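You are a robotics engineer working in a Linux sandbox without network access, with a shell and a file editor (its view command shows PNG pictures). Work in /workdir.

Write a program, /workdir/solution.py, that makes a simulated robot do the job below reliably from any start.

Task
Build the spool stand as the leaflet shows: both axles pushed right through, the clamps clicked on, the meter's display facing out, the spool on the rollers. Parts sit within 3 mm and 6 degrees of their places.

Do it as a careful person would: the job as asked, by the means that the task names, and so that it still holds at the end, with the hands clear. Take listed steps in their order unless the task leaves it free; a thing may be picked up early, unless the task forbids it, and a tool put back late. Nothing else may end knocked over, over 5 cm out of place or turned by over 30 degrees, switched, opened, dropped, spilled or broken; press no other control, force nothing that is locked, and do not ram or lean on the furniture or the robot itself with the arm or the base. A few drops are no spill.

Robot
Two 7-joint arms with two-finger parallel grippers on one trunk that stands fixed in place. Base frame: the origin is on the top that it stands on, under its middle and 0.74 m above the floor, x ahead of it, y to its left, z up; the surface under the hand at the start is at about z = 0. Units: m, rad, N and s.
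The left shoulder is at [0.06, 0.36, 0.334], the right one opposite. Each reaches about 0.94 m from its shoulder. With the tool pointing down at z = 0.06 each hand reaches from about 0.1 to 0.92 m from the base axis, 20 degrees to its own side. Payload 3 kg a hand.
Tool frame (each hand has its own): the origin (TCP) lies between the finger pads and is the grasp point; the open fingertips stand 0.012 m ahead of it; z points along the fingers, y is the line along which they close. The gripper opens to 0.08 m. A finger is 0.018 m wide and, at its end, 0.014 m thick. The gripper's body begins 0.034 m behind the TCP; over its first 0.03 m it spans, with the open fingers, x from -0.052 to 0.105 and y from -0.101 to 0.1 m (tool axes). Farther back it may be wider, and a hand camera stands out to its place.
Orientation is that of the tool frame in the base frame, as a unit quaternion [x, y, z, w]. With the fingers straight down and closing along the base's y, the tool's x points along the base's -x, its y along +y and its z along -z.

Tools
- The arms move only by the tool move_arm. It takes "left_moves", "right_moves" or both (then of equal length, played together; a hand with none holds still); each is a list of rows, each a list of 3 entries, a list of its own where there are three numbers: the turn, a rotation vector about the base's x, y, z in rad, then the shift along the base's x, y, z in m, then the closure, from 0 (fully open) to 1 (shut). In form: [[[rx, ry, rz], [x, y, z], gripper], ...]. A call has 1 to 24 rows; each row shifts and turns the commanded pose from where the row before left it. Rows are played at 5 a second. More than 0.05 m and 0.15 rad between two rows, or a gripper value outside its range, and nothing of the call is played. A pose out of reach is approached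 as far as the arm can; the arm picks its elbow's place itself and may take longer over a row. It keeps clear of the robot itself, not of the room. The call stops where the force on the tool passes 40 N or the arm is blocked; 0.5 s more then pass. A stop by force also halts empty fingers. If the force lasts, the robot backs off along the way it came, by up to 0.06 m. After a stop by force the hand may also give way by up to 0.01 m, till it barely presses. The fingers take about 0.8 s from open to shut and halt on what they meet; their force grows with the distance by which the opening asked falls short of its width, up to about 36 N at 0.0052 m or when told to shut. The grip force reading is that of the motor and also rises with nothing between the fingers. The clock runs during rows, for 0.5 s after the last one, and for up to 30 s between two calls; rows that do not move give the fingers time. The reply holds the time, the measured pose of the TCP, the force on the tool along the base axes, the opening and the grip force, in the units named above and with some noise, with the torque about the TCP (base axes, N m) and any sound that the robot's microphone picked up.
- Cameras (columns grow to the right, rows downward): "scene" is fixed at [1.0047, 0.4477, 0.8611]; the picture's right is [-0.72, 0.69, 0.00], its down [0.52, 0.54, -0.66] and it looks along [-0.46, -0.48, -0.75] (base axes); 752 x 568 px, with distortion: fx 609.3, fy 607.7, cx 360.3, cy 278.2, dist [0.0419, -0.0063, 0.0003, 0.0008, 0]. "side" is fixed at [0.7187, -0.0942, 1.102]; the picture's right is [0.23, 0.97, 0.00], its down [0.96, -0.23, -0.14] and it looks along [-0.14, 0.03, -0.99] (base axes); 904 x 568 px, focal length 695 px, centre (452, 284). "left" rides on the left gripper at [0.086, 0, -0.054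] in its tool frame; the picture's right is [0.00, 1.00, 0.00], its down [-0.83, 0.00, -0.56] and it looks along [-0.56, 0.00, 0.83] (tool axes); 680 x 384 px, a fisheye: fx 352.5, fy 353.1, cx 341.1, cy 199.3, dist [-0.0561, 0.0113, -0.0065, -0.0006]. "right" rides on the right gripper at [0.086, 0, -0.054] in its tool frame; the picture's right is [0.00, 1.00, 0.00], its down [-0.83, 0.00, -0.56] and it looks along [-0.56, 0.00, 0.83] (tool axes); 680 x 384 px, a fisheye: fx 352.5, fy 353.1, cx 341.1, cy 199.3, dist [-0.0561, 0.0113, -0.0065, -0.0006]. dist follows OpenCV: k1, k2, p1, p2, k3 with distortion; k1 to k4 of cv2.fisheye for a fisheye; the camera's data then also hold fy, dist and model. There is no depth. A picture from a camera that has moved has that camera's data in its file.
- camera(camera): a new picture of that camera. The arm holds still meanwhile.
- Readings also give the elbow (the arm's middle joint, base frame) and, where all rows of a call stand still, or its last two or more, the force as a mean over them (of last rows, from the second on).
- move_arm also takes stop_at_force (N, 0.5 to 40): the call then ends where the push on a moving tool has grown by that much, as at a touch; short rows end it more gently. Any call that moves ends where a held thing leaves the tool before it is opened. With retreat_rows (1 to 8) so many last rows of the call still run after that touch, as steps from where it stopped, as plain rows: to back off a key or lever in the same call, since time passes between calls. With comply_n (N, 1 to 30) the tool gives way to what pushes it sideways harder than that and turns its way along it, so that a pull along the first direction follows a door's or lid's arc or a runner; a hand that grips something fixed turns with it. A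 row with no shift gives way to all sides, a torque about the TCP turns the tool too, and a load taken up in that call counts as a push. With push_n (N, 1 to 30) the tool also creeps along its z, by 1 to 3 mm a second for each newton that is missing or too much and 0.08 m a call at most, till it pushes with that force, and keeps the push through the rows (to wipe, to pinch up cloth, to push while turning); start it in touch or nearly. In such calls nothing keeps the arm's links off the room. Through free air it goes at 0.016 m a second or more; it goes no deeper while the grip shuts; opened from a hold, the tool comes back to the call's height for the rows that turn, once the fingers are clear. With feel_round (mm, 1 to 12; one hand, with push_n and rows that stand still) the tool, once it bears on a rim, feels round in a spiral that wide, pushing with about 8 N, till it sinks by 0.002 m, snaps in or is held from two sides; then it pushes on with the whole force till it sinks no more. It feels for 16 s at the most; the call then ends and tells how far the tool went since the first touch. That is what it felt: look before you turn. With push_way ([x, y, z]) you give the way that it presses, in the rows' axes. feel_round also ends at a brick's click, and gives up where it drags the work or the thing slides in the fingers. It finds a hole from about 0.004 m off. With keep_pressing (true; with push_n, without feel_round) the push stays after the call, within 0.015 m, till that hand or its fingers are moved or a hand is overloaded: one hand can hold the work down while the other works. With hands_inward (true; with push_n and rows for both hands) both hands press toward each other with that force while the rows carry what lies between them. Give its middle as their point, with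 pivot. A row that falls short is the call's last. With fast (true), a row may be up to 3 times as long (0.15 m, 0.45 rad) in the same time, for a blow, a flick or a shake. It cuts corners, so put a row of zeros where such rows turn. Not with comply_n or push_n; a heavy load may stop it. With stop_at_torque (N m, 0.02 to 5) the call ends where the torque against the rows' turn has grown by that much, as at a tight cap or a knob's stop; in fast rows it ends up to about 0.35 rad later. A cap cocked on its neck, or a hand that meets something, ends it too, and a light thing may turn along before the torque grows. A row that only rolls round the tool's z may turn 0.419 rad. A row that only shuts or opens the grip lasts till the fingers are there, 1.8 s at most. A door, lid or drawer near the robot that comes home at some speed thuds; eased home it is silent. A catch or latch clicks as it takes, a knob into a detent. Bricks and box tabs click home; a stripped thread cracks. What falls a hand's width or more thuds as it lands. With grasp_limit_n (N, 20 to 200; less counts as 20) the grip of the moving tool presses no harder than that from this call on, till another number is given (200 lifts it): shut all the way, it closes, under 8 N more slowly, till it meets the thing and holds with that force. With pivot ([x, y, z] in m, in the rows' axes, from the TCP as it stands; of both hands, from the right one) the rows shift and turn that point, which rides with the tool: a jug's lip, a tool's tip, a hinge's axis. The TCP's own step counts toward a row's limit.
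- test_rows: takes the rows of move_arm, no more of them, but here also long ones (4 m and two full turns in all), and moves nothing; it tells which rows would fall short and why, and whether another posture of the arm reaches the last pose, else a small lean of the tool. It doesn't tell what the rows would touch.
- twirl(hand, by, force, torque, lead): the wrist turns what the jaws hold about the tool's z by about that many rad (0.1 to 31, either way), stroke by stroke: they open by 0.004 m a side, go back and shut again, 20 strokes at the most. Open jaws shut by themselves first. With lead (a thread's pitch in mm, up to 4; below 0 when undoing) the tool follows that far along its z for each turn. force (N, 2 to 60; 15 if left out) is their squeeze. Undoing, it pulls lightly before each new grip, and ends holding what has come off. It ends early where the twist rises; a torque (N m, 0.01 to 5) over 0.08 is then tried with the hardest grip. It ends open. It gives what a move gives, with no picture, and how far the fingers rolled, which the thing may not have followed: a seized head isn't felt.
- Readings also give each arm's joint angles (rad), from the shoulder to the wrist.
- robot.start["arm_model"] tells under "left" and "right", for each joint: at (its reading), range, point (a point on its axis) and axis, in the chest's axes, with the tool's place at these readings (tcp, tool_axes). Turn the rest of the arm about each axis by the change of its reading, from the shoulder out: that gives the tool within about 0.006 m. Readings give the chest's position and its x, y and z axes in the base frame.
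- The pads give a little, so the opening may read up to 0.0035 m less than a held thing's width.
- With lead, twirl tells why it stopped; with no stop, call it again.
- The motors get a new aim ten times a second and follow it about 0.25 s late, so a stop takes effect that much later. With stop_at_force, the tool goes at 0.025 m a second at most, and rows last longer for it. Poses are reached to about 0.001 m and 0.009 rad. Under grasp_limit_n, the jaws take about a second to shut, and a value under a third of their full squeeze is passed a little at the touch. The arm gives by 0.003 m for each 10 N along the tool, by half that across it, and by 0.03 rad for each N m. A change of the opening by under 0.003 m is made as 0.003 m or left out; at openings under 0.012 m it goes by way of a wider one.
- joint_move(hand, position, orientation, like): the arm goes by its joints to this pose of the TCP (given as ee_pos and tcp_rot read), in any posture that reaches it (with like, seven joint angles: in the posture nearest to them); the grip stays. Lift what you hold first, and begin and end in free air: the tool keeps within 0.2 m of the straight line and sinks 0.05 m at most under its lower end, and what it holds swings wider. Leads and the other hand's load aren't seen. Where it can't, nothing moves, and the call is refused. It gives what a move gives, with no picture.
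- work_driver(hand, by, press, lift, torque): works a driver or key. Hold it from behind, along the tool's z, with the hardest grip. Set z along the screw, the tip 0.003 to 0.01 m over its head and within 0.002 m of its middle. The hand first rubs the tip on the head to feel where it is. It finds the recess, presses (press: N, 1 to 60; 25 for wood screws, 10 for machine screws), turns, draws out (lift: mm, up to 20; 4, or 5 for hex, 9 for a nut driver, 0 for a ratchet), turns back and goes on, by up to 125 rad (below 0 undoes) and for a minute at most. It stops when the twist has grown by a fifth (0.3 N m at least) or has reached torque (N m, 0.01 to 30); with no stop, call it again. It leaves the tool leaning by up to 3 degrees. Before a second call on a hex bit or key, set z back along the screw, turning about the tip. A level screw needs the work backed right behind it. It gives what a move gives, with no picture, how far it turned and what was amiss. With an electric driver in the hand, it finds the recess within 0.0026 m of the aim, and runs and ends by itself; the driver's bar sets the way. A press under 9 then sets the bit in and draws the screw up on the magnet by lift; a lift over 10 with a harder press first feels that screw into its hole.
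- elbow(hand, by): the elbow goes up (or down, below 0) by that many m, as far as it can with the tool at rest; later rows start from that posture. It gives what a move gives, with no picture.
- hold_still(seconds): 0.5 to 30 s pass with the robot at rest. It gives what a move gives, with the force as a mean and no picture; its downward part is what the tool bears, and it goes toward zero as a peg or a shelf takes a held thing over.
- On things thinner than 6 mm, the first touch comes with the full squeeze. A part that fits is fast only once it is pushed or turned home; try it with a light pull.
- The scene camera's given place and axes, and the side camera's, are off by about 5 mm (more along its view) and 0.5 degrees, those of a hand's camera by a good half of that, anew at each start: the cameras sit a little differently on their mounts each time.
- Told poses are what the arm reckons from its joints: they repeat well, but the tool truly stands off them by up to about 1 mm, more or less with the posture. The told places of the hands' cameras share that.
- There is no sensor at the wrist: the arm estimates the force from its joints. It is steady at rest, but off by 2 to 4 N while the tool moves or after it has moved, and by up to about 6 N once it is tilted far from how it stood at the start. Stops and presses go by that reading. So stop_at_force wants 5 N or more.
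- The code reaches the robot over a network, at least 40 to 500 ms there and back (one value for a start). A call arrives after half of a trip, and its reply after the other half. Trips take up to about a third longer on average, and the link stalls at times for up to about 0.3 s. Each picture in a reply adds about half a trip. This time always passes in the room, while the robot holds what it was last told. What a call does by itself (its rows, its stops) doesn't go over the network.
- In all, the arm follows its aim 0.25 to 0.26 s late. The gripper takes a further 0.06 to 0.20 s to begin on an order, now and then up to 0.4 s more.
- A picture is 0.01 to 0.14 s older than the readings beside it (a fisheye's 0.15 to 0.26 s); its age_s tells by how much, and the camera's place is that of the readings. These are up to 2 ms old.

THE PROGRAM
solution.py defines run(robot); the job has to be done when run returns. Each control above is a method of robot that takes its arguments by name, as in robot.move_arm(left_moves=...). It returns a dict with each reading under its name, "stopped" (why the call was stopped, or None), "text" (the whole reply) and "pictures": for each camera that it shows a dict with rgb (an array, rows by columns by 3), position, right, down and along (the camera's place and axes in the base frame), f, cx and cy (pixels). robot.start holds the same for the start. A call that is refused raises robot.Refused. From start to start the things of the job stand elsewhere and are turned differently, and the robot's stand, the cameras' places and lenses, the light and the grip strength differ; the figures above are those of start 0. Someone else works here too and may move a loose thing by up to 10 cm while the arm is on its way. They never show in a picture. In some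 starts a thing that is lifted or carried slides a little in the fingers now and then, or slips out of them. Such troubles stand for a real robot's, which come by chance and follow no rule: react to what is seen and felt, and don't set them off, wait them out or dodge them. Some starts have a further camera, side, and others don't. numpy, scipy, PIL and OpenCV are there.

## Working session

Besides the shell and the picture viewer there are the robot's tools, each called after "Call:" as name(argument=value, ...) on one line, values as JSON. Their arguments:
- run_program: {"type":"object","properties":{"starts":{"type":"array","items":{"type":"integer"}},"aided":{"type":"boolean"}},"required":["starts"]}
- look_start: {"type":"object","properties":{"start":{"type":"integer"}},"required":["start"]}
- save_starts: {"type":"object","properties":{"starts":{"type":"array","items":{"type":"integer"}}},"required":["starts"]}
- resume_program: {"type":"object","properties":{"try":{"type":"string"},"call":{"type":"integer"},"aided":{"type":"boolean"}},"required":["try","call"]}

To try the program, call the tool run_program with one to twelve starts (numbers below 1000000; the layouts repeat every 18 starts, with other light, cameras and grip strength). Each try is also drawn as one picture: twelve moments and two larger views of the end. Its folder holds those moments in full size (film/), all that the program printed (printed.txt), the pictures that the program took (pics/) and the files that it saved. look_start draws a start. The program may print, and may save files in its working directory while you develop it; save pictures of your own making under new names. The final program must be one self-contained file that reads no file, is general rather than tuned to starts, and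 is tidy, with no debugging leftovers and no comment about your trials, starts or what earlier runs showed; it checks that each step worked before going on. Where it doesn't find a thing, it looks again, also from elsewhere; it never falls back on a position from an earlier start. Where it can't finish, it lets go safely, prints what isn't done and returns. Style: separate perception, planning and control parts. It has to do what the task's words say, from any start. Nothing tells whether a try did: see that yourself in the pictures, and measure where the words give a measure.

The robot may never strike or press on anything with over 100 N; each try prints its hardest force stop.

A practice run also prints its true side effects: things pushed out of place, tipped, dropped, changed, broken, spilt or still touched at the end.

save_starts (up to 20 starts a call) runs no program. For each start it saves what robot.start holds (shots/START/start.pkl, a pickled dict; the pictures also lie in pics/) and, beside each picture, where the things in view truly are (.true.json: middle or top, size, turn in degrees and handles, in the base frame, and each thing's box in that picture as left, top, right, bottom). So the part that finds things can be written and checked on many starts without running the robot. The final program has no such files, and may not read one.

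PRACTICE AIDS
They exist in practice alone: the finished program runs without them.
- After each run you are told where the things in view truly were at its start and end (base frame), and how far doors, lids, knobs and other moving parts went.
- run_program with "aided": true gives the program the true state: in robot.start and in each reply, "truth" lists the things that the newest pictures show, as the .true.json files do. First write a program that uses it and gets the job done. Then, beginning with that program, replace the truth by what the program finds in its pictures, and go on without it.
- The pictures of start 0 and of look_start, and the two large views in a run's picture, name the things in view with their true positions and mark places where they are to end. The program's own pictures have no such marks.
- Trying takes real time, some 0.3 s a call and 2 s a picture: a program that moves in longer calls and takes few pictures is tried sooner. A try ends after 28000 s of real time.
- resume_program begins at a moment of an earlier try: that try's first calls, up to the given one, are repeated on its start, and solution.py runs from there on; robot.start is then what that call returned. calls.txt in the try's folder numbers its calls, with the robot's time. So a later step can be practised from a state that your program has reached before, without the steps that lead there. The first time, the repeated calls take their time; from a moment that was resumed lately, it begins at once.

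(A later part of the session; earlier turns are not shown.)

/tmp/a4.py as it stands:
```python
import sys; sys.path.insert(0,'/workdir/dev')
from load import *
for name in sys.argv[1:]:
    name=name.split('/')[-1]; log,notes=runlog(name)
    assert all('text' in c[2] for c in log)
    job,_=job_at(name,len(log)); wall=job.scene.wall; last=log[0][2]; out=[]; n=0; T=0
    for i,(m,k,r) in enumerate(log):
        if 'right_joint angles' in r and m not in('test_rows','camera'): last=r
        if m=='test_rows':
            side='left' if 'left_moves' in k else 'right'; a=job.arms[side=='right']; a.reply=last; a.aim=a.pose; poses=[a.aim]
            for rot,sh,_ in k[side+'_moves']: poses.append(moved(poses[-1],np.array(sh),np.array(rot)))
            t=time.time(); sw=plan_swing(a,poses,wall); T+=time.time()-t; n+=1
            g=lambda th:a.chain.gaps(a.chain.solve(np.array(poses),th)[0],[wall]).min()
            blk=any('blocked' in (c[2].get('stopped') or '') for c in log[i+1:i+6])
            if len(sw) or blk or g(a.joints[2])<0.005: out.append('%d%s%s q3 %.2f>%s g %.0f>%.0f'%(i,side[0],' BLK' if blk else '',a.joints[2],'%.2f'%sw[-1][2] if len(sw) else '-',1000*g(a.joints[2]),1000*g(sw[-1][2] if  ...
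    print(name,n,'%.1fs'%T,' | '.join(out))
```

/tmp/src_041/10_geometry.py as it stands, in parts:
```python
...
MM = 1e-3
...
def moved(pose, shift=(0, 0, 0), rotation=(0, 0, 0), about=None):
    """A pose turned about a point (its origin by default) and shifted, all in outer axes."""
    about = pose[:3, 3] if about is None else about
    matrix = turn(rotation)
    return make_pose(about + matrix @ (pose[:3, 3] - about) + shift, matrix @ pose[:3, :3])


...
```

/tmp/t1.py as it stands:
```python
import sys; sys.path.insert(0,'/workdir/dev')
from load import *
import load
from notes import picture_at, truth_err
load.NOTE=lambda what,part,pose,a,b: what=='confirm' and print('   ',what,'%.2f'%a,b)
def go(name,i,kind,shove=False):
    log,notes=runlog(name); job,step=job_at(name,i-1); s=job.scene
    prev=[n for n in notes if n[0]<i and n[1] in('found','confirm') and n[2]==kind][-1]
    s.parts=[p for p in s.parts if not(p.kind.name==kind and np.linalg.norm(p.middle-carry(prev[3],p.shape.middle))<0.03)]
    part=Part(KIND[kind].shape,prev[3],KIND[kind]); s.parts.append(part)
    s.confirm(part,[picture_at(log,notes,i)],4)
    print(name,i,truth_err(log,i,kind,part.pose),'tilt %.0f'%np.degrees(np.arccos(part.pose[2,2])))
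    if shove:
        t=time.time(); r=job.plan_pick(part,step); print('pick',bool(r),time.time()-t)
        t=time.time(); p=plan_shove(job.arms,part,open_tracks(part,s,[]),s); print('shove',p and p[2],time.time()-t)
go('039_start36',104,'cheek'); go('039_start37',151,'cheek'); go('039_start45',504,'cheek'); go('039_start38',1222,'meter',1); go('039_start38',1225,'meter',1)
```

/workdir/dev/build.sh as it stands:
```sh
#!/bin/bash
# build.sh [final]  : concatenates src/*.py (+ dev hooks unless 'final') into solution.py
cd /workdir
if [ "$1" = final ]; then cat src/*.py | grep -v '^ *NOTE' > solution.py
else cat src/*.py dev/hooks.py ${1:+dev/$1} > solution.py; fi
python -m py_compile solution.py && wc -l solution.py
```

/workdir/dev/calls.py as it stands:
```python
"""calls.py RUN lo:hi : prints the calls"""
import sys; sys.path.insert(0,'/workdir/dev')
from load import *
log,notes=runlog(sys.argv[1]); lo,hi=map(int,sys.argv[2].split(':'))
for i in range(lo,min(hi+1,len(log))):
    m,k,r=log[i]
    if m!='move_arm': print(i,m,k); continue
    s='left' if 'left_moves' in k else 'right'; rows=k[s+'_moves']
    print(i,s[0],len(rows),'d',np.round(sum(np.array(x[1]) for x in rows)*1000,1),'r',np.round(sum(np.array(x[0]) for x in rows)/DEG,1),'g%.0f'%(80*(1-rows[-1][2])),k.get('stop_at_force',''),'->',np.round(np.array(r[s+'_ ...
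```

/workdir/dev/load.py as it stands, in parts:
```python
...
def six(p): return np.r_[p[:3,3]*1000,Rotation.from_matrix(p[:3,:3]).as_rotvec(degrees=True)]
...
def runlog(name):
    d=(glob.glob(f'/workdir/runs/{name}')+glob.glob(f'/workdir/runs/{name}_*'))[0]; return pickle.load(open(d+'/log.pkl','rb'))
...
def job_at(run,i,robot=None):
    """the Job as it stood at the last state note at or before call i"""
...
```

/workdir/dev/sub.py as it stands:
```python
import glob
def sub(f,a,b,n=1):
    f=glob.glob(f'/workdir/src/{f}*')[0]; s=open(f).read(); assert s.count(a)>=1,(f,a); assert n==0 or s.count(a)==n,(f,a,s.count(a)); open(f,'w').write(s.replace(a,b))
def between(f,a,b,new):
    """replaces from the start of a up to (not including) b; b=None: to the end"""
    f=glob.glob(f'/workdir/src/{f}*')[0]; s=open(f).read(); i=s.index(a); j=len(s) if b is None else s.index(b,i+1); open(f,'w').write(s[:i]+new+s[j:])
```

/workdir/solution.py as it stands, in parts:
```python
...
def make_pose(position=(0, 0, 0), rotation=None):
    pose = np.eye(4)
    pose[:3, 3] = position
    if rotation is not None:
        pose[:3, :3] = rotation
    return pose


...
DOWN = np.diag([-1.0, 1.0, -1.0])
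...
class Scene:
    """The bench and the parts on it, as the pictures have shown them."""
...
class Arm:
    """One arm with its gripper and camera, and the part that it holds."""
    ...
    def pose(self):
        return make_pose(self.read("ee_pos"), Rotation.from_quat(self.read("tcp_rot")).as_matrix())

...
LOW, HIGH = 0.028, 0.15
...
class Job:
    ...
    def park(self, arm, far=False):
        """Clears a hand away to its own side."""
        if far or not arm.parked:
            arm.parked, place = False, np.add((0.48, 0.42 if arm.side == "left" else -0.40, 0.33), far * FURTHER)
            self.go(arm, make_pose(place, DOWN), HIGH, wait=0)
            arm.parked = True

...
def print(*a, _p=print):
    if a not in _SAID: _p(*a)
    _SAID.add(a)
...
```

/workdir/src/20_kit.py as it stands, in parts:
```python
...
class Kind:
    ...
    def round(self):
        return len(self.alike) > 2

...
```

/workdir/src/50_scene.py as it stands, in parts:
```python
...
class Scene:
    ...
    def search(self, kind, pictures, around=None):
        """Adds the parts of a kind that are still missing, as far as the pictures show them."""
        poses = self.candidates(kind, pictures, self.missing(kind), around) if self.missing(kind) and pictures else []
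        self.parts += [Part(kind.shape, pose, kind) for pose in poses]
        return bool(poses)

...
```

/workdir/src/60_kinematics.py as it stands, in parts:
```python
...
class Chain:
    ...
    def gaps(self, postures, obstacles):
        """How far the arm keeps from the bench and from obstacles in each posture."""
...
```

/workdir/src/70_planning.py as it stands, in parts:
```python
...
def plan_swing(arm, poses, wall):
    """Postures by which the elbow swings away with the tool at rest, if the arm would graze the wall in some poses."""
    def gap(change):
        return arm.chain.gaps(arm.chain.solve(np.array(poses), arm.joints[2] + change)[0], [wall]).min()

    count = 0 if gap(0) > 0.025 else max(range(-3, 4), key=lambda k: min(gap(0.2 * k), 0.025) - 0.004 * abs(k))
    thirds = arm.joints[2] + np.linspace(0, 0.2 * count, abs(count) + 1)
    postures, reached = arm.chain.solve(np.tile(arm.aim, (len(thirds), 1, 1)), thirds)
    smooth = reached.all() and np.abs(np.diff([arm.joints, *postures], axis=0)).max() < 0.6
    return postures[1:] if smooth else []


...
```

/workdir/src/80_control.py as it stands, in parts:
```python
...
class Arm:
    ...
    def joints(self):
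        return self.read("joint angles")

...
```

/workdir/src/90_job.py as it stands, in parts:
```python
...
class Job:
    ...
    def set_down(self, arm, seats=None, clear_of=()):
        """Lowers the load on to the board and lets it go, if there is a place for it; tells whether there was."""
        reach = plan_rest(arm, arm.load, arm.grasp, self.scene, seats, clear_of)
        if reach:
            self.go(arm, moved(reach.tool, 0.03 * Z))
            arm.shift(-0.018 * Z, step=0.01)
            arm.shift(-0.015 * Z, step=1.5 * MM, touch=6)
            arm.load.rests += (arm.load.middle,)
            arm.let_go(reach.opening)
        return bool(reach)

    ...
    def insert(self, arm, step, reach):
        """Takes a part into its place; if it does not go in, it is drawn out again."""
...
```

```bash
cd /workdir; export OMP_NUM_THREADS=1; cat > /tmp/e2.py <<'E'
import sys; sys.path.insert(0,'/workdir/dev')
from sub import *
sub('70','''    count = 0 if gap(0) > 0.025 else max(range(-3, 4), key=lambda k: min(gap(0.2 * k), 0.025) - 0.004 * abs(k))
''','''    if gap(0) > min(0.025, arm.chain.gaps(arm.joints[None], [wall])[0] - 3 * MM):
        return []
    count = max(range(-3, 4), key=lambda count: min(gap(0.2 * count), 0.025) - 0.004 * abs(count))
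''')
sub('90','''            self.go(arm, moved(reach.tool, 0.03 * Z))
''','''            self.go(arm, moved(reach.tool, 0.03 * Z), onward=[reach.tool])
''')
E
python /tmp/e2.py; python /tmp/a4.py runs/042_start{36,38,49,83} runs/039_start48 | cut -c1-700
sed -i '$d' /tmp/t1.py; cp /tmp/t1.py /tmp/t1b.py; cat >> /tmp/t1b.py <<'E'
go('042_start37',598,'guide'); go('042_start37',633,'guide'); go('039_start36',104,'cheek'); go('039_start37',151,'cheek'); go('039_start45',504,'cheek')
E
python /tmp/t1b.py
```

```text
042_start36 175 1.3s 102r q3 -0.37>-0.17 g 21>27 | 558r q3 -0.45>-0.25 g 19>26
042_start38 238 1.8s 1r q3 0.01>- g -30>-30 | 208r BLK q3 0.13>- g 37>37 | 212r BLK q3 0.56>-0.04 g -64>24 | 219r q3 0.55>-0.06 g -72>44 | 227r q3 0.12>- g -1>-1 | 672r q3 0.35>0.15 g 6>38 | 732r q3 0.37>0.17 g 9>33 | 818r q3 0.54>-0.06 g -46>31
042_start49 135 0.9s 156r BLK q3 0.40>-0.20 g -46>51 | 162r q3 0.28>- g -17>-17 | 166r q3 0.38>-0.02 g -55>40
042_start83 173 1.1s 55r q3 -0.30>-0.50 g 20>25
039_start48 237 1.8s 132r q3 0.15>-0.05 g 15>49 | 191r q3 0.23>0.02 g 5>36 | 226r q3 0.43>0.03 g -28>37 | 253r q3 0.49>0.29 g 11>50 | 359r BLK q3 0.45>0.05 g -13>42 | 362r q3 0.68>0.28 g -13>42 | 692r q3 -0.16>-0.36 g 15>22
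    confirm 0.97 (np.float64(0.8980513796684921), True)
042_start37 598 [ 1.79  1.51 -0.13] tilt 0
    confirm 0.97 (np.float64(0.9015342678260504), True)
042_start37 633 [ 1.42  1.21 -0.15] tilt 0
    confirm 0.92 (np.float64(0.9946190420145967), True)
039_start36 104 [ 0.42 -0.64 -2.84] tilt 0
    confirm 0.79 (np.float64(0.9805282192445152), True)
039_start37 151 [-0.57 -1.46 -3.14] tilt 27
    confirm 0.87 (np.float64(0.7744636315113126), True)
039_start45 504 [1.06 1.16 1.39] tilt 180
```

```bash
cd /workdir; cat > dev/probe3.py <<'E'


def run(robot):
    np.set_printoptions(precision=2, suppress=True)
    job = Job.__new__(Job); job.robot = robot; job.arms = left, right = [Arm(robot, s) for s in ("left", "right")]
    s = job.scene = Scene.__new__(Scene); s.board = make_pose((0.4813, -0.011, 0)); s.leaflet = []; s.parts = []; s.lost = []; s.refuted = []
    left.opening = 30; right.opening = 25; right.parked = True
    for k in range(3):
        try: job.park(left); print("parked", left.pose[:3, 3])
        except Trouble as t: print(t, left.pose[:3, 3], right.pose[:3, 3], right.parked, right.joints)
    job.park(left, far=True); print(left.pose[:3, 3], left.joints)
    job.go(right, make_pose((0.5, -0.2, 0.2), DOWN), HIGH); print(right.pose[:3, 3], right.joints)
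E
cat src/*.py dev/probe3.py > solution.py
```

```text
(no output)
```

Call:
resume_program(try="042_start49", call=301)

```text
start 49: the program ran to its end; ended at 608 s after 11 calls; force stops 0; side effects: none; picture: runs/044_start49/film.png
truly, at the start (base frame, m): side cheek middle [0.55, -0.405, 0.027], turned 90.0 degrees; side cheek middle [0.55, -0.343, 0.027], turned 90.0 degrees; red bearing middle [0.589, -0.265, 0.019], turned 0.0 degrees; red bearing middle [0.589, -0.205, 0.019], turned 0.0 degrees; red bearing middle [0.519, -0.265, 0.019], turned 0.0 degrees; red bearing middle [0.519, -0.205, 0.019], turned 0.0 degrees; flanged roller middle [0.429, -0.235, 0.026], turned 0.0 degrees; knobbed axle middle [0.595, 0.221, 0.021], turned 0.0 degrees; flanged roller middle [0.359, -0.235, 0.026], turned 0.0 degrees; knobbed axle middle [0.535, 0.221, 0.021], turned 0.0 degrees; desiccant cartridge middle [0.57, -0.135, 0.022], turned 90.0 degrees; humidity meter middle [0.604, 0.371, 0.024], turned 31.0 degrees; filament guide middle [0.42, -0.135, 0.048], turned 90.0 degrees; sample spool middle [0.41, 0.32, 0.08], turned -141.0 degrees; bearing clamp middle [0.395, -0.405, 0.022], turned 90.0 degrees; bearing clamp middle [0.395, -0.343, 0.022], turned 90.0 degrees
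truly, at the end (base frame, m): side cheek middle [0.5, -0.046, 0.037], turned -90.0 degrees; side cheek middle [0.5, 0.026, 0.037], turned 90.0 degrees; red bearing middle [0.539, -0.046, 0.052], turned 0.0 degrees; red bearing middle [0.539, 0.026, 0.052], turned 0.0 degrees; red bearing middle [0.46, -0.046, 0.052], turned 180.0 degrees; red bearing middle [0.459, 0.025, 0.052], turned 0.0 degrees; flanged roller middle [0.429, -0.235, 0.026], turned 0.0 degrees; knobbed axle middle [0.595, 0.221, 0.021], turned 0.0 degrees; flanged roller middle [0.359, -0.235, 0.026], turned 0.0 degrees; knobbed axle middle [0.535, 0.221, 0.021], turned 0.0 degrees; desiccant cartridge middle [0.5, -0.01, 0.032], turned 90.0 degrees; humidity meter middle [0.604, 0.371, 0.024], turned 31.0 degrees; filament guide middle [0.42, -0.135, 0.048], turned 90.0 degrees; sample spool middle [0.41, 0.32, 0.08], turned -113.0 degrees; bearing clamp middle [0.395, -0.405, 0.022], turned 90.0 degrees; bearing clamp middle [0.395, -0.343, 0.022], turned 90.0 degrees
the left arm would fall short [ 0.44 -0.22  0.13] [ 0.64 -0.4   0.45] True [-0.02  0.06 -0.05  1.69  0.    1.39 -0.07]
parked [0.48 0.42 0.33]
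parked [0.48 0.42 0.33]
[0.64 0.42 0.45] [ 0.15  0.07 -0.26  1.68  0.01  1.4  -0.11]
[ 0.5 -0.2  0.2] [ 0.17 -0.03  0.17  2.49  0.01  0.68  0.34]
```

```bash
cd /workdir; dev/build.sh
```

```text
2479 solution.py
```

Call:
run_program(starts=[38,49,208,209,210,211])

```text
start 38: the program ran to its end; ended at 810 s after 466 calls; force stops 0; side effects: none; picture: runs/045_start38/film.png
truly, at the start (base frame, m): side cheek middle [0.55, -0.405, 0.027], turned 90.0 degrees; side cheek middle [0.55, -0.343, 0.027], turned 90.0 degrees; red bearing middle [0.589, -0.265, 0.019], turned 0.0 degrees; red bearing middle [0.589, -0.205, 0.019], turned 0.0 degrees; red bearing middle [0.519, -0.265, 0.019], turned 0.0 degrees; red bearing middle [0.519, -0.205, 0.019], turned 0.0 degrees; flanged roller middle [0.429, -0.235, 0.026], turned 0.0 degrees; knobbed axle middle [0.594, 0.222, 0.021], turned 0.0 degrees; flanged roller middle [0.359, -0.235, 0.026], turned 0.0 degrees; knobbed axle middle [0.534, 0.222, 0.021], turned 0.0 degrees; desiccant cartridge middle [0.57, -0.135, 0.022], turned 90.0 degrees; humidity meter middle [0.602, 0.447, 0.021], turned -90.0 degrees; filament guide middle [0.42, -0.135, 0.048], turned 90.0 degrees; sample spool middle [0.41, 0.32, 0.08], turned -144.0 degrees; bearing clamp middle [0.395, -0.405, 0.022], turned 90.0 degrees; bearing clamp middle [0.395, -0.343, 0.022], turned 90.0 degrees
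truly, at the end (base frame, m): side cheek middle [0.5, -0.046, 0.036], turned 90.0 degrees; side cheek middle [0.5, 0.026, 0.036], turned 90.0 degrees; red bearing middle [0.54, -0.046, 0.052], turned 0.0 degrees; red bearing middle [0.54, 0.026, 0.052], turned 0.0 degrees; red bearing middle [0.46, -0.046, 0.052], turned 0.0 degrees; red bearing middle [0.46, 0.026, 0.052], turned 0.0 degrees; flanged roller middle [0.459, -0.01, 0.051], turned -2.0 degrees; knobbed axle middle [0.54, -0.006, 0.051], turned 1.0 degrees; flanged roller middle [0.541, -0.01, 0.051], turned 180.0 degrees; knobbed axle middle [0.459, -0.006, 0.051], turned -1.0 degrees; desiccant cartridge middle [0.5, -0.01, 0.032], turned 90.0 degrees; humidity meter middle [0.583, -0.01, 0.034], turned 90.0 degrees; filament guide middle [0.415, -0.01, 0.058], turned 90.0 degrees; sample spool middle [0.5, -0.01, 0.122], turned 0.0 degrees; bearing clamp middle [0.5, -0.046, 0.058], turned 90.0 degrees; bearing clamp middle [0.5, 0.026, 0.058], turned 90.0 degrees
roller: the right hand missed the roller
calls 466 pics 94 cpu 144

start 49: the program ran to its end; ended at 1038 s after 544 calls; force stops 0; side effects: none; picture: runs/045_start49/film.png
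truly, at the start (base frame, m): side cheek middle [0.55, -0.405, 0.027], turned 90.0 degrees; side cheek middle [0.55, -0.343, 0.027], turned 90.0 degrees; red bearing middle [0.589, -0.265, 0.019], turned 0.0 degrees; red bearing middle [0.589, -0.205, 0.019], turned 0.0 degrees; red bearing middle [0.519, -0.265, 0.019], turned 0.0 degrees; red bearing middle [0.519, -0.205, 0.019], turned 0.0 degrees; flanged roller middle [0.429, -0.235, 0.026], turned 0.0 degrees; knobbed axle middle [0.595, 0.221, 0.021], turned 0.0 degrees; flanged roller middle [0.359, -0.235, 0.026], turned 0.0 degrees; knobbed axle middle [0.535, 0.221, 0.021], turned 0.0 degrees; desiccant cartridge middle [0.57, -0.135, 0.022], turned 90.0 degrees; humidity meter middle [0.604, 0.371, 0.024], turned 31.0 degrees; filament guide middle [0.42, -0.135, 0.048], turned 90.0 degrees; sample spool middle [0.41, 0.32, 0.08], turned -141.0 degrees; bearing clamp middle [0.395, -0.405, 0.022], turned 90.0 degrees; bearing clamp middle [0.395, -0.343, 0.022], turned 90.0 degrees
truly, at the end (base frame, m): side cheek middle [0.5, -0.046, 0.036], turned 90.0 degrees; side cheek middle [0.501, 0.026, 0.036], turned 90.0 degrees; red bearing middle [0.54, -0.046, 0.052], turned 0.0 degrees; red bearing middle [0.541, 0.026, 0.052], turned -1.0 degrees; red bearing middle [0.46, -0.046, 0.052], turned -1.0 degrees; red bearing middle [0.46, 0.026, 0.052], turned 180.0 degrees; flanged roller middle [0.46, -0.01, 0.051], turned 0.0 degrees; knobbed axle middle [0.541, -0.006, 0.051], turned -1.0 degrees; flanged roller middle [0.541, -0.011, 0.051], turned 0.0 degrees; knobbed axle middle [0.46, -0.006, 0.051], turned -1.0 degrees; desiccant cartridge middle [0.501, -0.01, 0.032], turned 90.0 degrees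; humidity meter middle [0.583, -0.01, 0.034], turned 90.0 degrees; filament guide middle [0.415, -0.01, 0.058], turned 90.0 degrees; sample spool middle [0.5, -0.009, 0.122], turned 0.0 degrees; bearing clamp middle [0.5, -0.046, 0.058], turned 90.0 degrees; bearing clamp middle [0.501, 0.026, 0.058], turned 90.0 degrees
cartridge: the cartridge is not where it was
cartridge: the cartridge did not go in
bearing: the bearing did not go in
calls 544 pics 105 cpu 147

start 208: the program ran to its end; ended at 886 s after 490 calls; force stops 0; side effects: none; picture: runs/045_start208/film.png
truly, at the start (base frame, m): side cheek middle [0.55, -0.405, 0.027], turned 90.0 degrees; side cheek middle [0.55, -0.343, 0.027], turned 90.0 degrees; red bearing middle [0.589, -0.265, 0.019], turned 0.0 degrees; red bearing middle [0.589, -0.205, 0.019], turned 0.0 degrees; red bearing middle [0.519, -0.265, 0.019], turned 0.0 degrees; red bearing middle [0.519, -0.205, 0.019], turned 0.0 degrees; flanged roller middle [0.429, -0.235, 0.026], turned 0.0 degrees; knobbed axle middle [0.594, 0.222, 0.021], turned 0.0 degrees; flanged roller middle [0.359, -0.235, 0.026], turned 0.0 degrees; knobbed axle middle [0.534, 0.222, 0.021], turned 0.0 degrees; desiccant cartridge middle [0.57, -0.135, 0.022], turned 90.0 degrees; humidity meter middle [0.564, 0.455, 0.007], turned 175.0 degrees; filament guide middle [0.42, -0.135, 0.048], turned 90.0 degrees; sample spool middle [0.41, 0.32, 0.08], turned -142.0 degrees; bearing clamp middle [0.395, -0.405, 0.022], turned 90.0 degrees; bearing clamp middle [0.395, -0.343, 0.022], turned 90.0 degrees
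truly, at the end (base frame, m): side cheek middle [0.5, -0.046, 0.036], turned 90.0 degrees; side cheek middle [0.5, 0.026, 0.036], turned 90.0 degrees; red bearing middle [0.541, -0.046, 0.052], turned 0.0 degrees; red bearing middle [0.541, 0.026, 0.052], turned 0.0 degrees; red bearing middle [0.46, -0.046, 0.052], turned 0.0 degrees; red bearing middle [0.46, 0.026, 0.052], turned 0.0 degrees; flanged roller middle [0.46, -0.01, 0.051], turned 0.0 degrees; knobbed axle middle [0.541, -0.006, 0.051], turned -180.0 degrees; flanged roller middle [0.541, -0.01, 0.051], turned 0.0 degrees; knobbed axle middle [0.46, -0.006, 0.051], turned 0.0 degrees; desiccant cartridge middle [0.5, -0.01, 0.032], turned 90.0 degrees; humidity meter middle [0.583, -0.01, 0.034], turned 90.0 degrees; filament guide middle [0.415, -0.01, 0.058], turned 90.0 degrees; sample spool middle [0.5, -0.01, 0.122], turned -1.0 degrees; bearing clamp middle [0.5, -0.046, 0.058], turned 90.0 degrees; bearing clamp middle [0.5, 0.026, 0.058], turned 90.0 degrees
meter: the meter is not where it was
calls 490 pics 104 cpu 158

start 209: the program ran to its end; ended at 788 s after 463 calls; force stops 0; side effects: none; picture: runs/045_start209/film.png
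truly, at the start (base frame, m): side cheek middle [0.55, -0.505, 0.027], turned 90.0 degrees; side cheek middle [0.55, -0.443, 0.027], turned 90.0 degrees; red bearing middle [0.589, -0.365, 0.019], turned 0.0 degrees; red bearing middle [0.589, -0.305, 0.019], turned 0.0 degrees; red bearing middle [0.519, -0.365, 0.019], turned 0.0 degrees; red bearing middle [0.519, -0.305, 0.019], turned 0.0 degrees; flanged roller middle [0.429, -0.335, 0.026], turned 0.0 degrees; knobbed axle middle [0.594, 0.121, 0.021], turned 0.0 degrees; flanged roller middle [0.359, -0.335, 0.026], turned 0.0 degrees; knobbed axle middle [0.534, 0.121, 0.021], turned 0.0 degrees; desiccant cartridge middle [0.57, -0.235, 0.022], turned 90.0 degrees; humidity meter middle [0.633, 0.249, 0.024], turned -145.0 degrees; filament guide middle [0.42, -0.235, 0.048], turned 90.0 degrees; sample spool middle [0.41, 0.22, 0.08], turned -140.0 degrees; bearing clamp middle [0.395, -0.505, 0.022], turned 90.0 degrees; bearing clamp middle [0.395, -0.443, 0.022], turned 90.0 degrees
truly, at the end (base frame, m): side cheek middle [0.5, -0.146, 0.036], turned 90.0 degrees; side cheek middle [0.5, -0.074, 0.036], turned 90.0 degrees; red bearing middle [0.54, -0.147, 0.052], turned -1.0 degrees; red bearing middle [0.541, -0.074, 0.052], turned -1.0 degrees; red bearing middle [0.46, -0.146, 0.052], turned 0.0 degrees; red bearing middle [0.46, -0.074, 0.052], turned 0.0 degrees; flanged roller middle [0.459, -0.11, 0.051], turned -1.0 degrees; knobbed axle middle [0.541, -0.106, 0.051], turned 0.0 degrees; flanged roller middle [0.541, -0.111, 0.051], turned 180.0 degrees; knobbed axle middle [0.46, -0.106, 0.051], turned -1.0 degrees; desiccant cartridge middle [0.5, -0.11, 0.032], turned 90.0 degrees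; humidity meter middle [0.583, -0.11, 0.034], turned 91.0 degrees; filament guide middle [0.415, -0.11, 0.058], turned 90.0 degrees; sample spool middle [0.5, -0.111, 0.122], turned 0.0 degrees; bearing clamp middle [0.5, -0.146, 0.058], turned 90.0 degrees; bearing clamp middle [0.5, -0.074, 0.058], turned 90.0 degrees
calls 463 pics 93 cpu 120

start 210: the program ran to its end; ended at 867 s after 512 calls; force stops 0; side effects: none; picture: runs/045_start210/film.png
truly, at the start (base frame, m): side cheek middle [0.55, -0.405, 0.027], turned 90.0 degrees; side cheek middle [0.55, -0.343, 0.027], turned 90.0 degrees; red bearing middle [0.589, -0.265, 0.019], turned 0.0 degrees; red bearing middle [0.589, -0.205, 0.019], turned 0.0 degrees; red bearing middle [0.519, -0.265, 0.019], turned 0.0 degrees; red bearing middle [0.519, -0.205, 0.019], turned 0.0 degrees; flanged roller middle [0.429, -0.235, 0.026], turned 0.0 degrees; knobbed axle middle [0.595, 0.221, 0.021], turned 0.0 degrees; flanged roller middle [0.359, -0.235, 0.026], turned 0.0 degrees; knobbed axle middle [0.535, 0.221, 0.021], turned 0.0 degrees; desiccant cartridge middle [0.57, -0.135, 0.022], turned 90.0 degrees; humidity meter middle [0.527, 0.487, 0.016], turned -168.0 degrees; filament guide middle [0.42, -0.135, 0.048], turned 90.0 degrees; sample spool middle [0.41, 0.32, 0.08], turned -149.0 degrees; bearing clamp middle [0.395, -0.405, 0.022], turned 90.0 degrees; bearing clamp middle [0.395, -0.343, 0.022], turned 90.0 degrees
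truly, at the end (base frame, m): side cheek middle [0.5, -0.046, 0.036], turned 90.0 degrees; side cheek middle [0.5, 0.026, 0.036], turned 90.0 degrees; red bearing middle [0.54, -0.046, 0.052], turned 0.0 degrees; red bearing middle [0.541, 0.026, 0.052], turned -1.0 degrees; red bearing middle [0.459, -0.046, 0.052], turned 0.0 degrees; red bearing middle [0.46, 0.026, 0.052], turned -1.0 degrees; flanged roller middle [0.459, -0.01, 0.051], turned -1.0 degrees; knobbed axle middle [0.541, -0.006, 0.051], turned -179.0 degrees; flanged roller middle [0.541, -0.01, 0.051], turned 0.0 degrees; knobbed axle middle [0.46, -0.006, 0.051], turned -1.0 degrees; desiccant cartridge middle [0.5, -0.01, 0.032], turned 90.0 degrees; humidity meter middle [0.583, -0.01, 0.034], turned 90.0 degrees; filament guide middle [0.415, -0.01, 0.058], turned 90.0 degrees; sample spool middle [0.5, -0.01, 0.122], turned 0.0 degrees; bearing clamp middle [0.5, -0.046, 0.058], turned -90.0 degrees; bearing clamp middle [0.5, 0.026, 0.058], turned -90.0 degrees
meter: the meter is not where it was
meter: the meter slipped out of the hand
calls 512 pics 108 cpu 141

start 211: the program ran to its end; ended at 1278 s after 675 calls; force stops 0; side effects: none; picture: runs/045_start211/film.png
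truly, at the start (base frame, m): side cheek middle [0.55, -0.405, 0.027], turned 90.0 degrees; side cheek middle [0.55, -0.343, 0.027], turned 90.0 degrees; red bearing middle [0.589, -0.265, 0.019], turned 0.0 degrees; red bearing middle [0.589, -0.205, 0.019], turned 0.0 degrees; red bearing middle [0.519, -0.265, 0.019], turned 0.0 degrees; red bearing middle [0.519, -0.205, 0.019], turned 0.0 degrees; flanged roller middle [0.429, -0.235, 0.026], turned 0.0 degrees; knobbed axle middle [0.594, 0.222, 0.021], turned 0.0 degrees; flanged roller middle [0.359, -0.235, 0.026], turned 0.0 degrees; knobbed axle middle [0.534, 0.222, 0.021], turned 0.0 degrees; desiccant cartridge middle [0.57, -0.135, 0.022], turned 90.0 degrees; humidity meter middle [0.604, 0.371, 0.024], turned 31.0 degrees; filament guide middle [0.42, -0.135, 0.048], turned 90.0 degrees; sample spool middle [0.41, 0.32, 0.08], turned -141.0 degrees; bearing clamp middle [0.395, -0.405, 0.022], turned 90.0 degrees; bearing clamp middle [0.395, -0.343, 0.022], turned 90.0 degrees
truly, at the end (base frame, m): side cheek middle [0.5, -0.046, 0.036], turned 90.0 degrees; side cheek middle [0.5, 0.026, 0.036], turned 90.0 degrees; red bearing middle [0.54, -0.046, 0.052], turned 0.0 degrees; red bearing middle [0.54, 0.026, 0.052], turned -1.0 degrees; red bearing middle [0.459, -0.046, 0.052], turned 0.0 degrees; red bearing middle [0.459, 0.026, 0.052], turned 0.0 degrees; flanged roller middle [0.459, -0.01, 0.051], turned 0.0 degrees; knobbed axle middle [0.54, -0.006, 0.051], turned -2.0 degrees; flanged roller middle [0.54, -0.01, 0.051], turned -180.0 degrees; knobbed axle middle [0.459, -0.006, 0.051], turned 0.0 degrees; desiccant cartridge middle [0.5, -0.01, 0.032], turned 90.0 degrees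; humidity meter middle [0.583, -0.01, 0.034], turned 90.0 degrees; filament guide middle [0.415, -0.01, 0.058], turned 90.0 degrees; sample spool middle [0.5, -0.01, 0.122], turned 0.0 degrees; bearing clamp middle [0.5, -0.046, 0.058], turned 90.0 degrees; bearing clamp middle [0.5, 0.026, 0.058], turned 90.0 degrees
cheek: the cheek slipped out of the hand
axle: the axle slipped out of the hand
axle: the right hand missed the axle
axle: the axle is not where it was
meter: the meter slipped out of the hand
meter: the meter has slid in the hand
calls 675 pics 133 cpu 273
```

```bash
cd /workdir; export OMP_NUM_THREADS=1; cat > /tmp/a5.py <<'E'
import sys,re; sys.path.insert(0,'/workdir/dev')
from load import *
for name in sys.argv[1:]:
    name=name.split('/')[-1]; log,notes=runlog(name)
    press=[(i,m.group(1)) for i,c in enumerate(log) if (m:=re.search(r'hardest press[^:]*: (\d+)',c[2]['text']))]
    jm=[i for i,c in enumerate(log) if c[0]=='joint_move']
    job,_=job_at(name,len(log)); a=job.arms[1]
    q=[(i,c[2]['right_joint angles']) for i,c in enumerate(log) if c[0]=='move_arm' and 'right_moves' in c[1]]
    g=a.chain.gaps(np.array([x[1] for x in q]),[job.scene.wall]); k=np.argsort(g)[:3]
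    print(name,'press',press[:1],press[-1:],'jm',jm,'min gaps',[(q[j][0],round(1000*g[j])) for j in k],'troubles',[(n[0],n[5][-22:]) for n in notes if n[1]=='trouble'])
E
python /tmp/a5.py runs/045*
```

```text
045_start208 press [] [] jm [] min gaps [(459, 17), (337, 21), (233, 22)] troubles [(368, 'er is not where it was')]
045_start209 press [] [] jm [] min gaps [(56, 34), (55, 34), (270, 42)] troubles []
045_start210 press [(223, '40')] [(512, '40')] jm [308] min gaps [(223, 9), (224, 13), (251, 21)] troubles [(397, 'er is not where it was'), (434, 'lipped out of the hand')]
045_start211 press [] [] jm [] min gaps [(280, 16), (368, 20), (434, 20)] troubles [(84, 'lipped out of the hand'), (293, 'lipped out of the hand'), (330, 't hand missed the axle'), (342, 't hand missed the axle'), (353, 't hand missed the axle'), (361, 'le is not where it was'), (565, 'lipped out of the hand'), (615, 'r has slid in the hand')]
045_start38 press [] [] jm [237, 255, 256, 364] min gaps [(390, 21), (258, 29), (366, 33)] troubles [(236, 'hand missed the roller'), (250, 'hand missed the roller')]
045_start49 press [] [] jm [] min gaps [(360, 16), (470, 18), (447, 32)] troubles [(35, 'ge is not where it was'), (93, 'artridge did not go in'), (203, ' bearing did not go in')]
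```

```bash
cd /workdir; export OMP_NUM_THREADS=1; python dev/calls.py 045_start210 214:228 | grep -v test_rows | cut -c1-200; python - <<'E'
import sys; sys.path.insert(0,'/workdir/dev')
from load import *
log,notes=runlog('045_start210')
for i in (218,219,220,221,222,223,224):
    if 'right_joint angles' in log[i][2]: print(i,log[i][0],log[i][2]['right_joint angles'],log[i][2]['right_elbow'],[l for l in log[i][2]['text'].split('\n') if 'press' in l or 'touch' in l or 'stop' in l])
E
python dev/calls.py 045_start38 226:262 | grep -v test_rows | cut -c1-170
```

```text
214 camera {'camera': 'right'}
215 r 3 d [-0.2 -1.  -9.7] r [-0.2  0.  -0.7] g0  -> [458.5  -9.6  87.4] F [-0.2, 1.0, 2.0] w22.8  
216 r 2 d [ 0.3 -0.8  0. ] r [0. 0. 0.] g0  -> [459.1 -10.7  87.6] F [-0.4, 0.7, 1.2] w22.8  
217 r 17 d [  0.   -0.  -31.6] r [0. 0. 0.] g0 8.0 -> [459.  -10.5  55.9] F [1.2, -0.3, 2.4] w22.8  
218 camera {'camera': 'right'}
219 r 2 d [0 0 0] r [0. 0. 0.] g42  -> [459.  -10.6  54.9] F [-0.2, -0.1, 2.0] w41.8  
220 r 6 d [-11.6  -8.   42.7] r [0. 0. 0.] g42  -> [447.2 -18.5  98.1] F [0.0, 0.9, 0.3] w41.8  
221 camera {'camera': 'right'}
223 r 16 d [-102.7 -216.5  102.2] r [-13.7   5.1  90. ] g42  -> [ 364.5 -189.5  185.2] F [0.0, 1.7, 0.7] w41.8 stopped in row 13 (right hand): the arm  
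224 r 3 d [18.9 29.6 35.6] r [0. 0. 0.] g42  -> [ 383.5 -159.7  221. ] F [-1.6, 0.0, -0.9] w41.8  
226 r 24 d [ 27.2  13.  -52.3] r [-33.5  44.2  67.8] g42  -> [ 409.8 -146.4  168.1] F [-0.4, 1.1, 1.9] w41.8  
227 elbow {'hand': 'right', 'by': 0.3}
228 camera {'camera': 'right'}
219 move_arm [0.981, 0.489, -0.112, 2.382, 0.813, -0.049, 1.634] [0.1899, -0.1819, 0.5749] []
220 move_arm [1.189, 0.353, -0.326, 2.477, 0.73, 0.031, 1.731] [0.1528, -0.201, 0.6042] []
223 move_arm [1.258, -0.492, -0.908, 2.855, -0.428, 0.656, 1.063] [0.0901, -0.4801, 0.6369] ['hardest press of base, trunk or arm so far: 40 N', 'stops so far: 1', 'stopped in row 13 (right hand): the arm was blocked (upper arm on something outside); the commanded pose is now the measured one']
224 move_arm [1.318, -0.483, -0.862, 2.74, -0.349, 0.756, 1.077] [0.096, -0.4722, 0.639] ['hardest press of base, trunk or arm so far: 40 N', 'stops so far: 1']
226 r 16 d [-103.1 -237.5  101.6] r [ 19.7   4.9 -87.8] g42  -> [ 343.6 -234.   200.8] F [2.8, -0.3, 1.4] w41.8  
227 camera {'camera': 'right'}
229 r 16 d [  15.5  -13.9 -127.5] r [  7.4  14.7 -89.2] g42  -> [ 360.1 -249.2   74. ] F [0.6, -0.4, 1.6] w41.8  
230 elbow {'hand': 'right', 'by': 0.3}
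231 camera {'camera': 'right'}
232 r 3 d [ -0.3   1.5 -14.7] r [-0.  0.  0.] g42  -> [ 358.8 -247.2   58.9] F [1.1, 0.5, 1.5] w41.8  
233 r 9 d [  0.    7.9 -29.5] r [0. 0. 0.] g42 8 -> [ 359.3 -239.7   29.5] F [2.7, -1.4, 1.7] w41.8  
234 r 2 d [0 0 0] r [0. 0. 0.] g0  -> [ 359.8 -239.5   29.6] F [2.0, -1.1, 1.7] w31.0  
235 r 2 d [0 0 0] r [0. 0. 0.] g42  -> [ 359.8 -239.5   29.6] F [2.5, -1.2, 1.7] w42.1  
236 r 6 d [ -0.1 -11.6  43.5] r [0. 0. 0.] g42  -> [ 359.1 -250.8   72.7] F [1.6, -0.1, 1.0] w42.1  
237 joint_move {'hand': 'right', 'position': [0.3591, -0.2508, 0.0727], 'orientation': [0.7007313210476922, 0.7017309377681598, 0.09096512156253922, -0.09096512156253922]
239 r 24 d [-15.5  13.2 129.8] r [ -4.9 -19.3  88.1] g42  -> [ 343.5 -237.3  202.6] F [1.0, -3.1, -1.3] w42.1  
240 r 1 d [0 0 0] r [0. 0. 0.] g42  -> [ 343.5 -237.3  202.7] F [1.0, -3.2, -1.3] w42.1  
241 camera {'camera': 'right'}
243 r 18 d [  27.8    2.2 -129.4] r [15.2 10.7 87.7] g34  -> [ 370.2 -235.2   72.7] F [1.5, -1.1, 2.1] w34.1  
244 elbow {'hand': 'right', 'by': 0.3}
245 camera {'camera': 'right'}
246 r 3 d [ -4.6   1.2 -14.6] r [ 0.  -0.   0.1] g34  -> [ 366.  -234.5   58.9] F [1.5, 0.2, 2.6] w34.1  
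247 r 2 d [ 0.6  0.5 -0.2] r [0. 0. 0.] g34  -> [ 366.5 -233.7   57.8] F [1.0, -0.1, 2.6] w34.1  
248 r 9 d [ -7.5   0.1 -28.1] r [0. 0. 0.] g34 8 -> [ 362.4 -233.3   39.5] F [1.6, -2.8, 1.1] w34.1 stopped in row 8 (right hand): the force 
249 r 2 d [0 0 0] r [0. 0. 0.] g34  -> [ 361.3 -233.4   39.4] F [1.7, -1.8, 0.8] w34.1  
250 r 6 d [11.5 -0.2 43.5] r [0. 0. 0.] g34  -> [ 373.2 -233.2   82.4] F [1.5, -0.4, 1.2] w34.1  
252 r 17 d [ 59.5  -0.6 104.3] r [24.3 -2.  87.5] g34  -> [ 432.8 -233.1  186.2] F [1.5, -1.5, 1.7] w34.1  
253 elbow {'hand': 'right', 'by': 0.3}
254 camera {'camera': 'right'}
255 joint_move {'hand': 'right', 'position': [0.4328, -0.2332, 0.1862], 'orientation': [0.9913733223470304, 0.0020007534255237743, -0.13104934937180723, -0.00100037671276
256 joint_move {'hand': 'right', 'position': [0.4328, -0.2332, 0.1862], 'orientation': [0.9913733223470304, 0.0020007534255237743, -0.13104934937180723, -0.00100037671276
258 r 23 d [  47.2 -166.8  143.8] r [ -24.1   -6.6 -178.5] g34  -> [ 480.5 -400.9  331.3] F [2.4, -1.2, 1.9] w34.1  
260 l 24 d [-100.5 -533.6 -156.6] r [ 10.3  10.  -72.2] g42  -> [ 379.3 -113.4  174.6] F [1.9, 0.9, 0.2] w41.9  
261 l 11 d [ -25.1 -133.4  -99.8] r [  2.1   2.8 -17.7] g42  -> [ 354.8 -247.    74.7] F [1.4, -0.1, 1.1] w41.9  
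262 elbow {'hand': 'left', 'by': 0.3}
```

```bash
cd /workdir; export OMP_NUM_THREADS=1; python dev/notes.py 045_start38 225:268 | cut -c1-200; sed -n 194,212p src/20_kit.py; grep -n "^ROLLER" -A8 src/20_kit.py; sed -n 1,200p dev/notes.py | head -60
```

```text
227 confirm roller  0.74 (0.93 True) 
227 misfit roller  0 (-25.75 287.73 0.03) 
231 confirm roller  0.80 (0.82 True) 
236 trouble   0 the right hand missed the roller 
241 confirm roller  0.69 (0.91 True) 
241 misfit roller  0 (-25.77 287.87 0.18) 
245 confirm roller  0.74 (0.94 True) 
250 trouble   0 the right hand missed the roller 
254 confirm roller  0.65 (0.87 True) 
254 misfit roller  0 (-25.62 290.29 0.10) 
263 confirm roller  0.83 (0.83 True) 
def forks(ys, inner, seat, top):
    """Forks that a rod lies in."""
    return [box(x0, x1, y - 2.5, y + 2.5, 8, z) for y in ys
            for x0, x1, z in ((-inner - 3, -inner, top), (-inner, inner, seat), (inner, inner + 3, top))]


# The board's cradles: the kind that they hold, their shape, and the places (mm) of the parts in them.
CRADLES = [(kind, Shape(board=solids), make_pose(np.array(place) * MM)) for kind, solids, places in (
    (CHEEK, tray(0, 0, 61.5, 7.2, 2, 8, 18), [(70, y, 8) for y in (-395, -333)]),
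    (CLAMP, tray(0, 0, 13, 7.2, 2, 8, 18), [(-85, y, 8) for y in (-395, -333)]),
    (BEARING, tray(0, 0, 12, 4.3, 2, 8, 18), [(x, y, 19) for x in (40, 110) for y in (-255, -195)]),
    (ROLLER, forks((-14, 14), 12.6, 14, 25), [(x, -225, 26) for x in (-120, -50)]),
    (AXLE, forks((-28, 30), 4.5, 17, 23.5), [(x, 228, 21) for x in (55, 115)]),
    (GUIDE, tray(0, 0, 7, 7, 2, 8, 22), [(-60, -125, 8)]),
    (SPOOL, tray(0, 0, 32, 24, 3, 8, 21), [(-70, 330, 80)])) for place in places]

# The robot's post and the columns of its arms, in the base frame.
TRUNK = Shape(20.0, anything=[cylinder(2, 48, 0, 170), cylinder(2, 25, 0, 350, (-25, 0, 0)), *(
    cylinder(2, radius, 0, top, (60, s * 360, 0)) for s in SIGNS for radius, top in ((98, 150), (75, 400)))])
91:ROLLER = Kind(
92-    "roller", Shape(dark=[cylinder(1, 12, -26, 26), *(cylinder(1, 16, s * 26, s * 29) for s in SIGNS)]),
93-    [Z, Y], both_ends(turns(Y, 24)),
94-    [*(Grip((0, y, 0), r @ X, 24, (4,), abs(y) / 4) for y in (0, -14, 14) for r in turns(Y, 24)[:12]),
95-     Grip((0, 0, 0), Y, 58, (0, 8), 3)])
96-AXLE = Kind(
97-    "axle", Shape(steel=[cylinder(1, 4.0, -46, 42), cylinder(1, 2.8, -51, -46)],
98-                  red=[cylinder(1, 9, 42.6, 57.4), cylinder(1, 8.4, 42, 58)]),
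99-    [Z, Z + 0.056 * Y], turns(Y, 24),
"""notes.py RUN [kinds/whats filter] [-p idx,idx] : prints notes with errors against the truth; draws pictures"""
import sys; sys.path.insert(0,'/workdir/dev')
from load import *
def fmt(x):
    if isinstance(x,(float,np.floating)): return '%.2f'%x
    if isinstance(x,np.ndarray): return str(np.round(six(x),1)) if x.shape==(4,4) else str(np.round(x,2))
    if isinstance(x,(tuple,list)): return '('+' '.join(fmt(y) for y in x)+')'
    return str(x)[:60]
def truth_err(log,i,kind,pose):
    if kind is None or pose is None or kind not in KIND: return None
    while i>0 and log[i][0]!='camera': i-=1
    m=carry(pose,KIND[kind].shape.middle); T=[t for t in (log[i][2].get('truth') or []) if kind_of(t)==kind]
    if not T: return None
    t=min(T,key=lambda t:np.linalg.norm(np.array(t['centre'])-m)); return (m-t['centre'])*1000
def picture_at(log,notes,i):
    while log[i][0]!='camera': i-=1
    side=log[i][1]['camera']; ms=[n[3] for n in notes if n[1]=='mount' and n[5]==side and n[0]<=max(i,25)]
    return Picture(unpack(log[i][2])['pictures'][side],ms[-1] if ms else np.eye(4))
if __name__=='__main__':
    log,notes=runlog(sys.argv[1]); a=sys.argv[2:]
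    if a and a[0]=='-p':
        ims=[]; labs=[]
        for i in map(int,a[1].split(',')):
            ns=[n for n in notes if n[0]==i and n[2] in KIND and n[1] not in('misfit',)]
            last={}
            for n in ns: last[(n[1],n[2],len(last) if n[1]=='cheek' else 0)]=Body(KIND[n[2]].shape,n[3])
            ims.append(overlay(picture_at(log,notes,i),list(last.values()) if len(a)<3 else [])); labs.append(i)
        sheet(ims,2,labels=labs)
    else:
        lo,hi=0,1e9
        if a and ':' in a[0]: lo,hi=map(int,a.pop(0).split(':'))
        for i,what,kind,pose,x,y in notes:
            if lo<=i<=hi and (what not in('go','mount','cheek','load','state') and not a or what in a or kind in a and what not in('cheek',)):
                e=truth_err(log,i,kind,pose) if what not in('push','click','misfit') else None
                print(i,what,kind or '', (str(np.round(six(pose),1)) if what in('stand','mount') else ''),fmt(x),fmt(y),'' if e is None else 'err '+str(np.round(e,1)))
```

```bash
cd /workdir; export OMP_NUM_THREADS=1; python dev/notes.py 045_start38 -p 227,231,241,245,254,263; python - <<'E'
import sys; sys.path.insert(0,'/workdir/dev')
from load import *
log,notes=runlog('045_start38')
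for n in notes:
    if n[2]=='roller' and n[1] in('found','confirm'): print(n[0],n[1],six(n[3]))
E
python dev/calls.py 045_start38 262:270 | grep -v test_rows | cut -c1-170
```

```text
29 found [ 430.82 -234.75   26.41   -0.02    0.      0.16]
29 found [ 359.5  -234.5    23.75    0.     -0.     -1.79]
202 confirm [ 426.79 -235.4    26.     -0.      0.     -0.72]
207 confirm [ 429.21 -237.48   25.77   -0.02    0.     -0.63]
227 confirm [ 359.21 -235.23   25.96    0.     -0.01   -0.4 ]
231 confirm [ 358.87 -237.6    25.71   -0.      0.01   -0.38]
241 confirm [ 358.65 -234.95   25.95   -0.      0.01   -0.62]
245 confirm [ 357.95 -233.83   25.81    0.     -0.     -0.53]
254 confirm [ 354.93 -235.04   26.09   -0.      0.     -0.53]
263 confirm [ 357.38 -236.29   25.62    0.02    0.     -0.14]
262 elbow {'hand': 'left', 'by': 0.3}
263 camera {'camera': 'left'}
264 l 3 d [  2.5   2.6 -15. ] r [0.  0.  0.4] g42  -> [ 357.3 -243.5   59.5] F [-0.3, 0.3, 0.8] w41.9  
265 l 2 d [ 0.  -1.4 -0.4] r [0. 0. 0.] g42  -> [ 357.4 -244.9   59.6] F [-0.2, 0.4, 0.6] w41.9  
266 l 9 d [  0.   8. -30.] r [0. 0. 0.] g42 8 -> [ 357.8 -237.4   30.3] F [1.1, 0.2, 1.3] w41.9  
267 l 2 d [0 0 0] r [0. 0. 0.] g0  -> [ 358.1 -236.9   30.3] F [4.2, 0.6, 0.9] w22.9  
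268 l 3 d [ 0.  0. 20.] r [0. 0. 0.] g0  -> [ 357.1 -237.    50.1] F [1.7, 1.1, -1.2] w22.9  
270 l 16 d [183.5 225.1  48.1] r [ 0.1 14.9  0. ] g0  -> [540.5 -11.9  97.8] F [1.4, 0.0, -0.5] w22.9  
```

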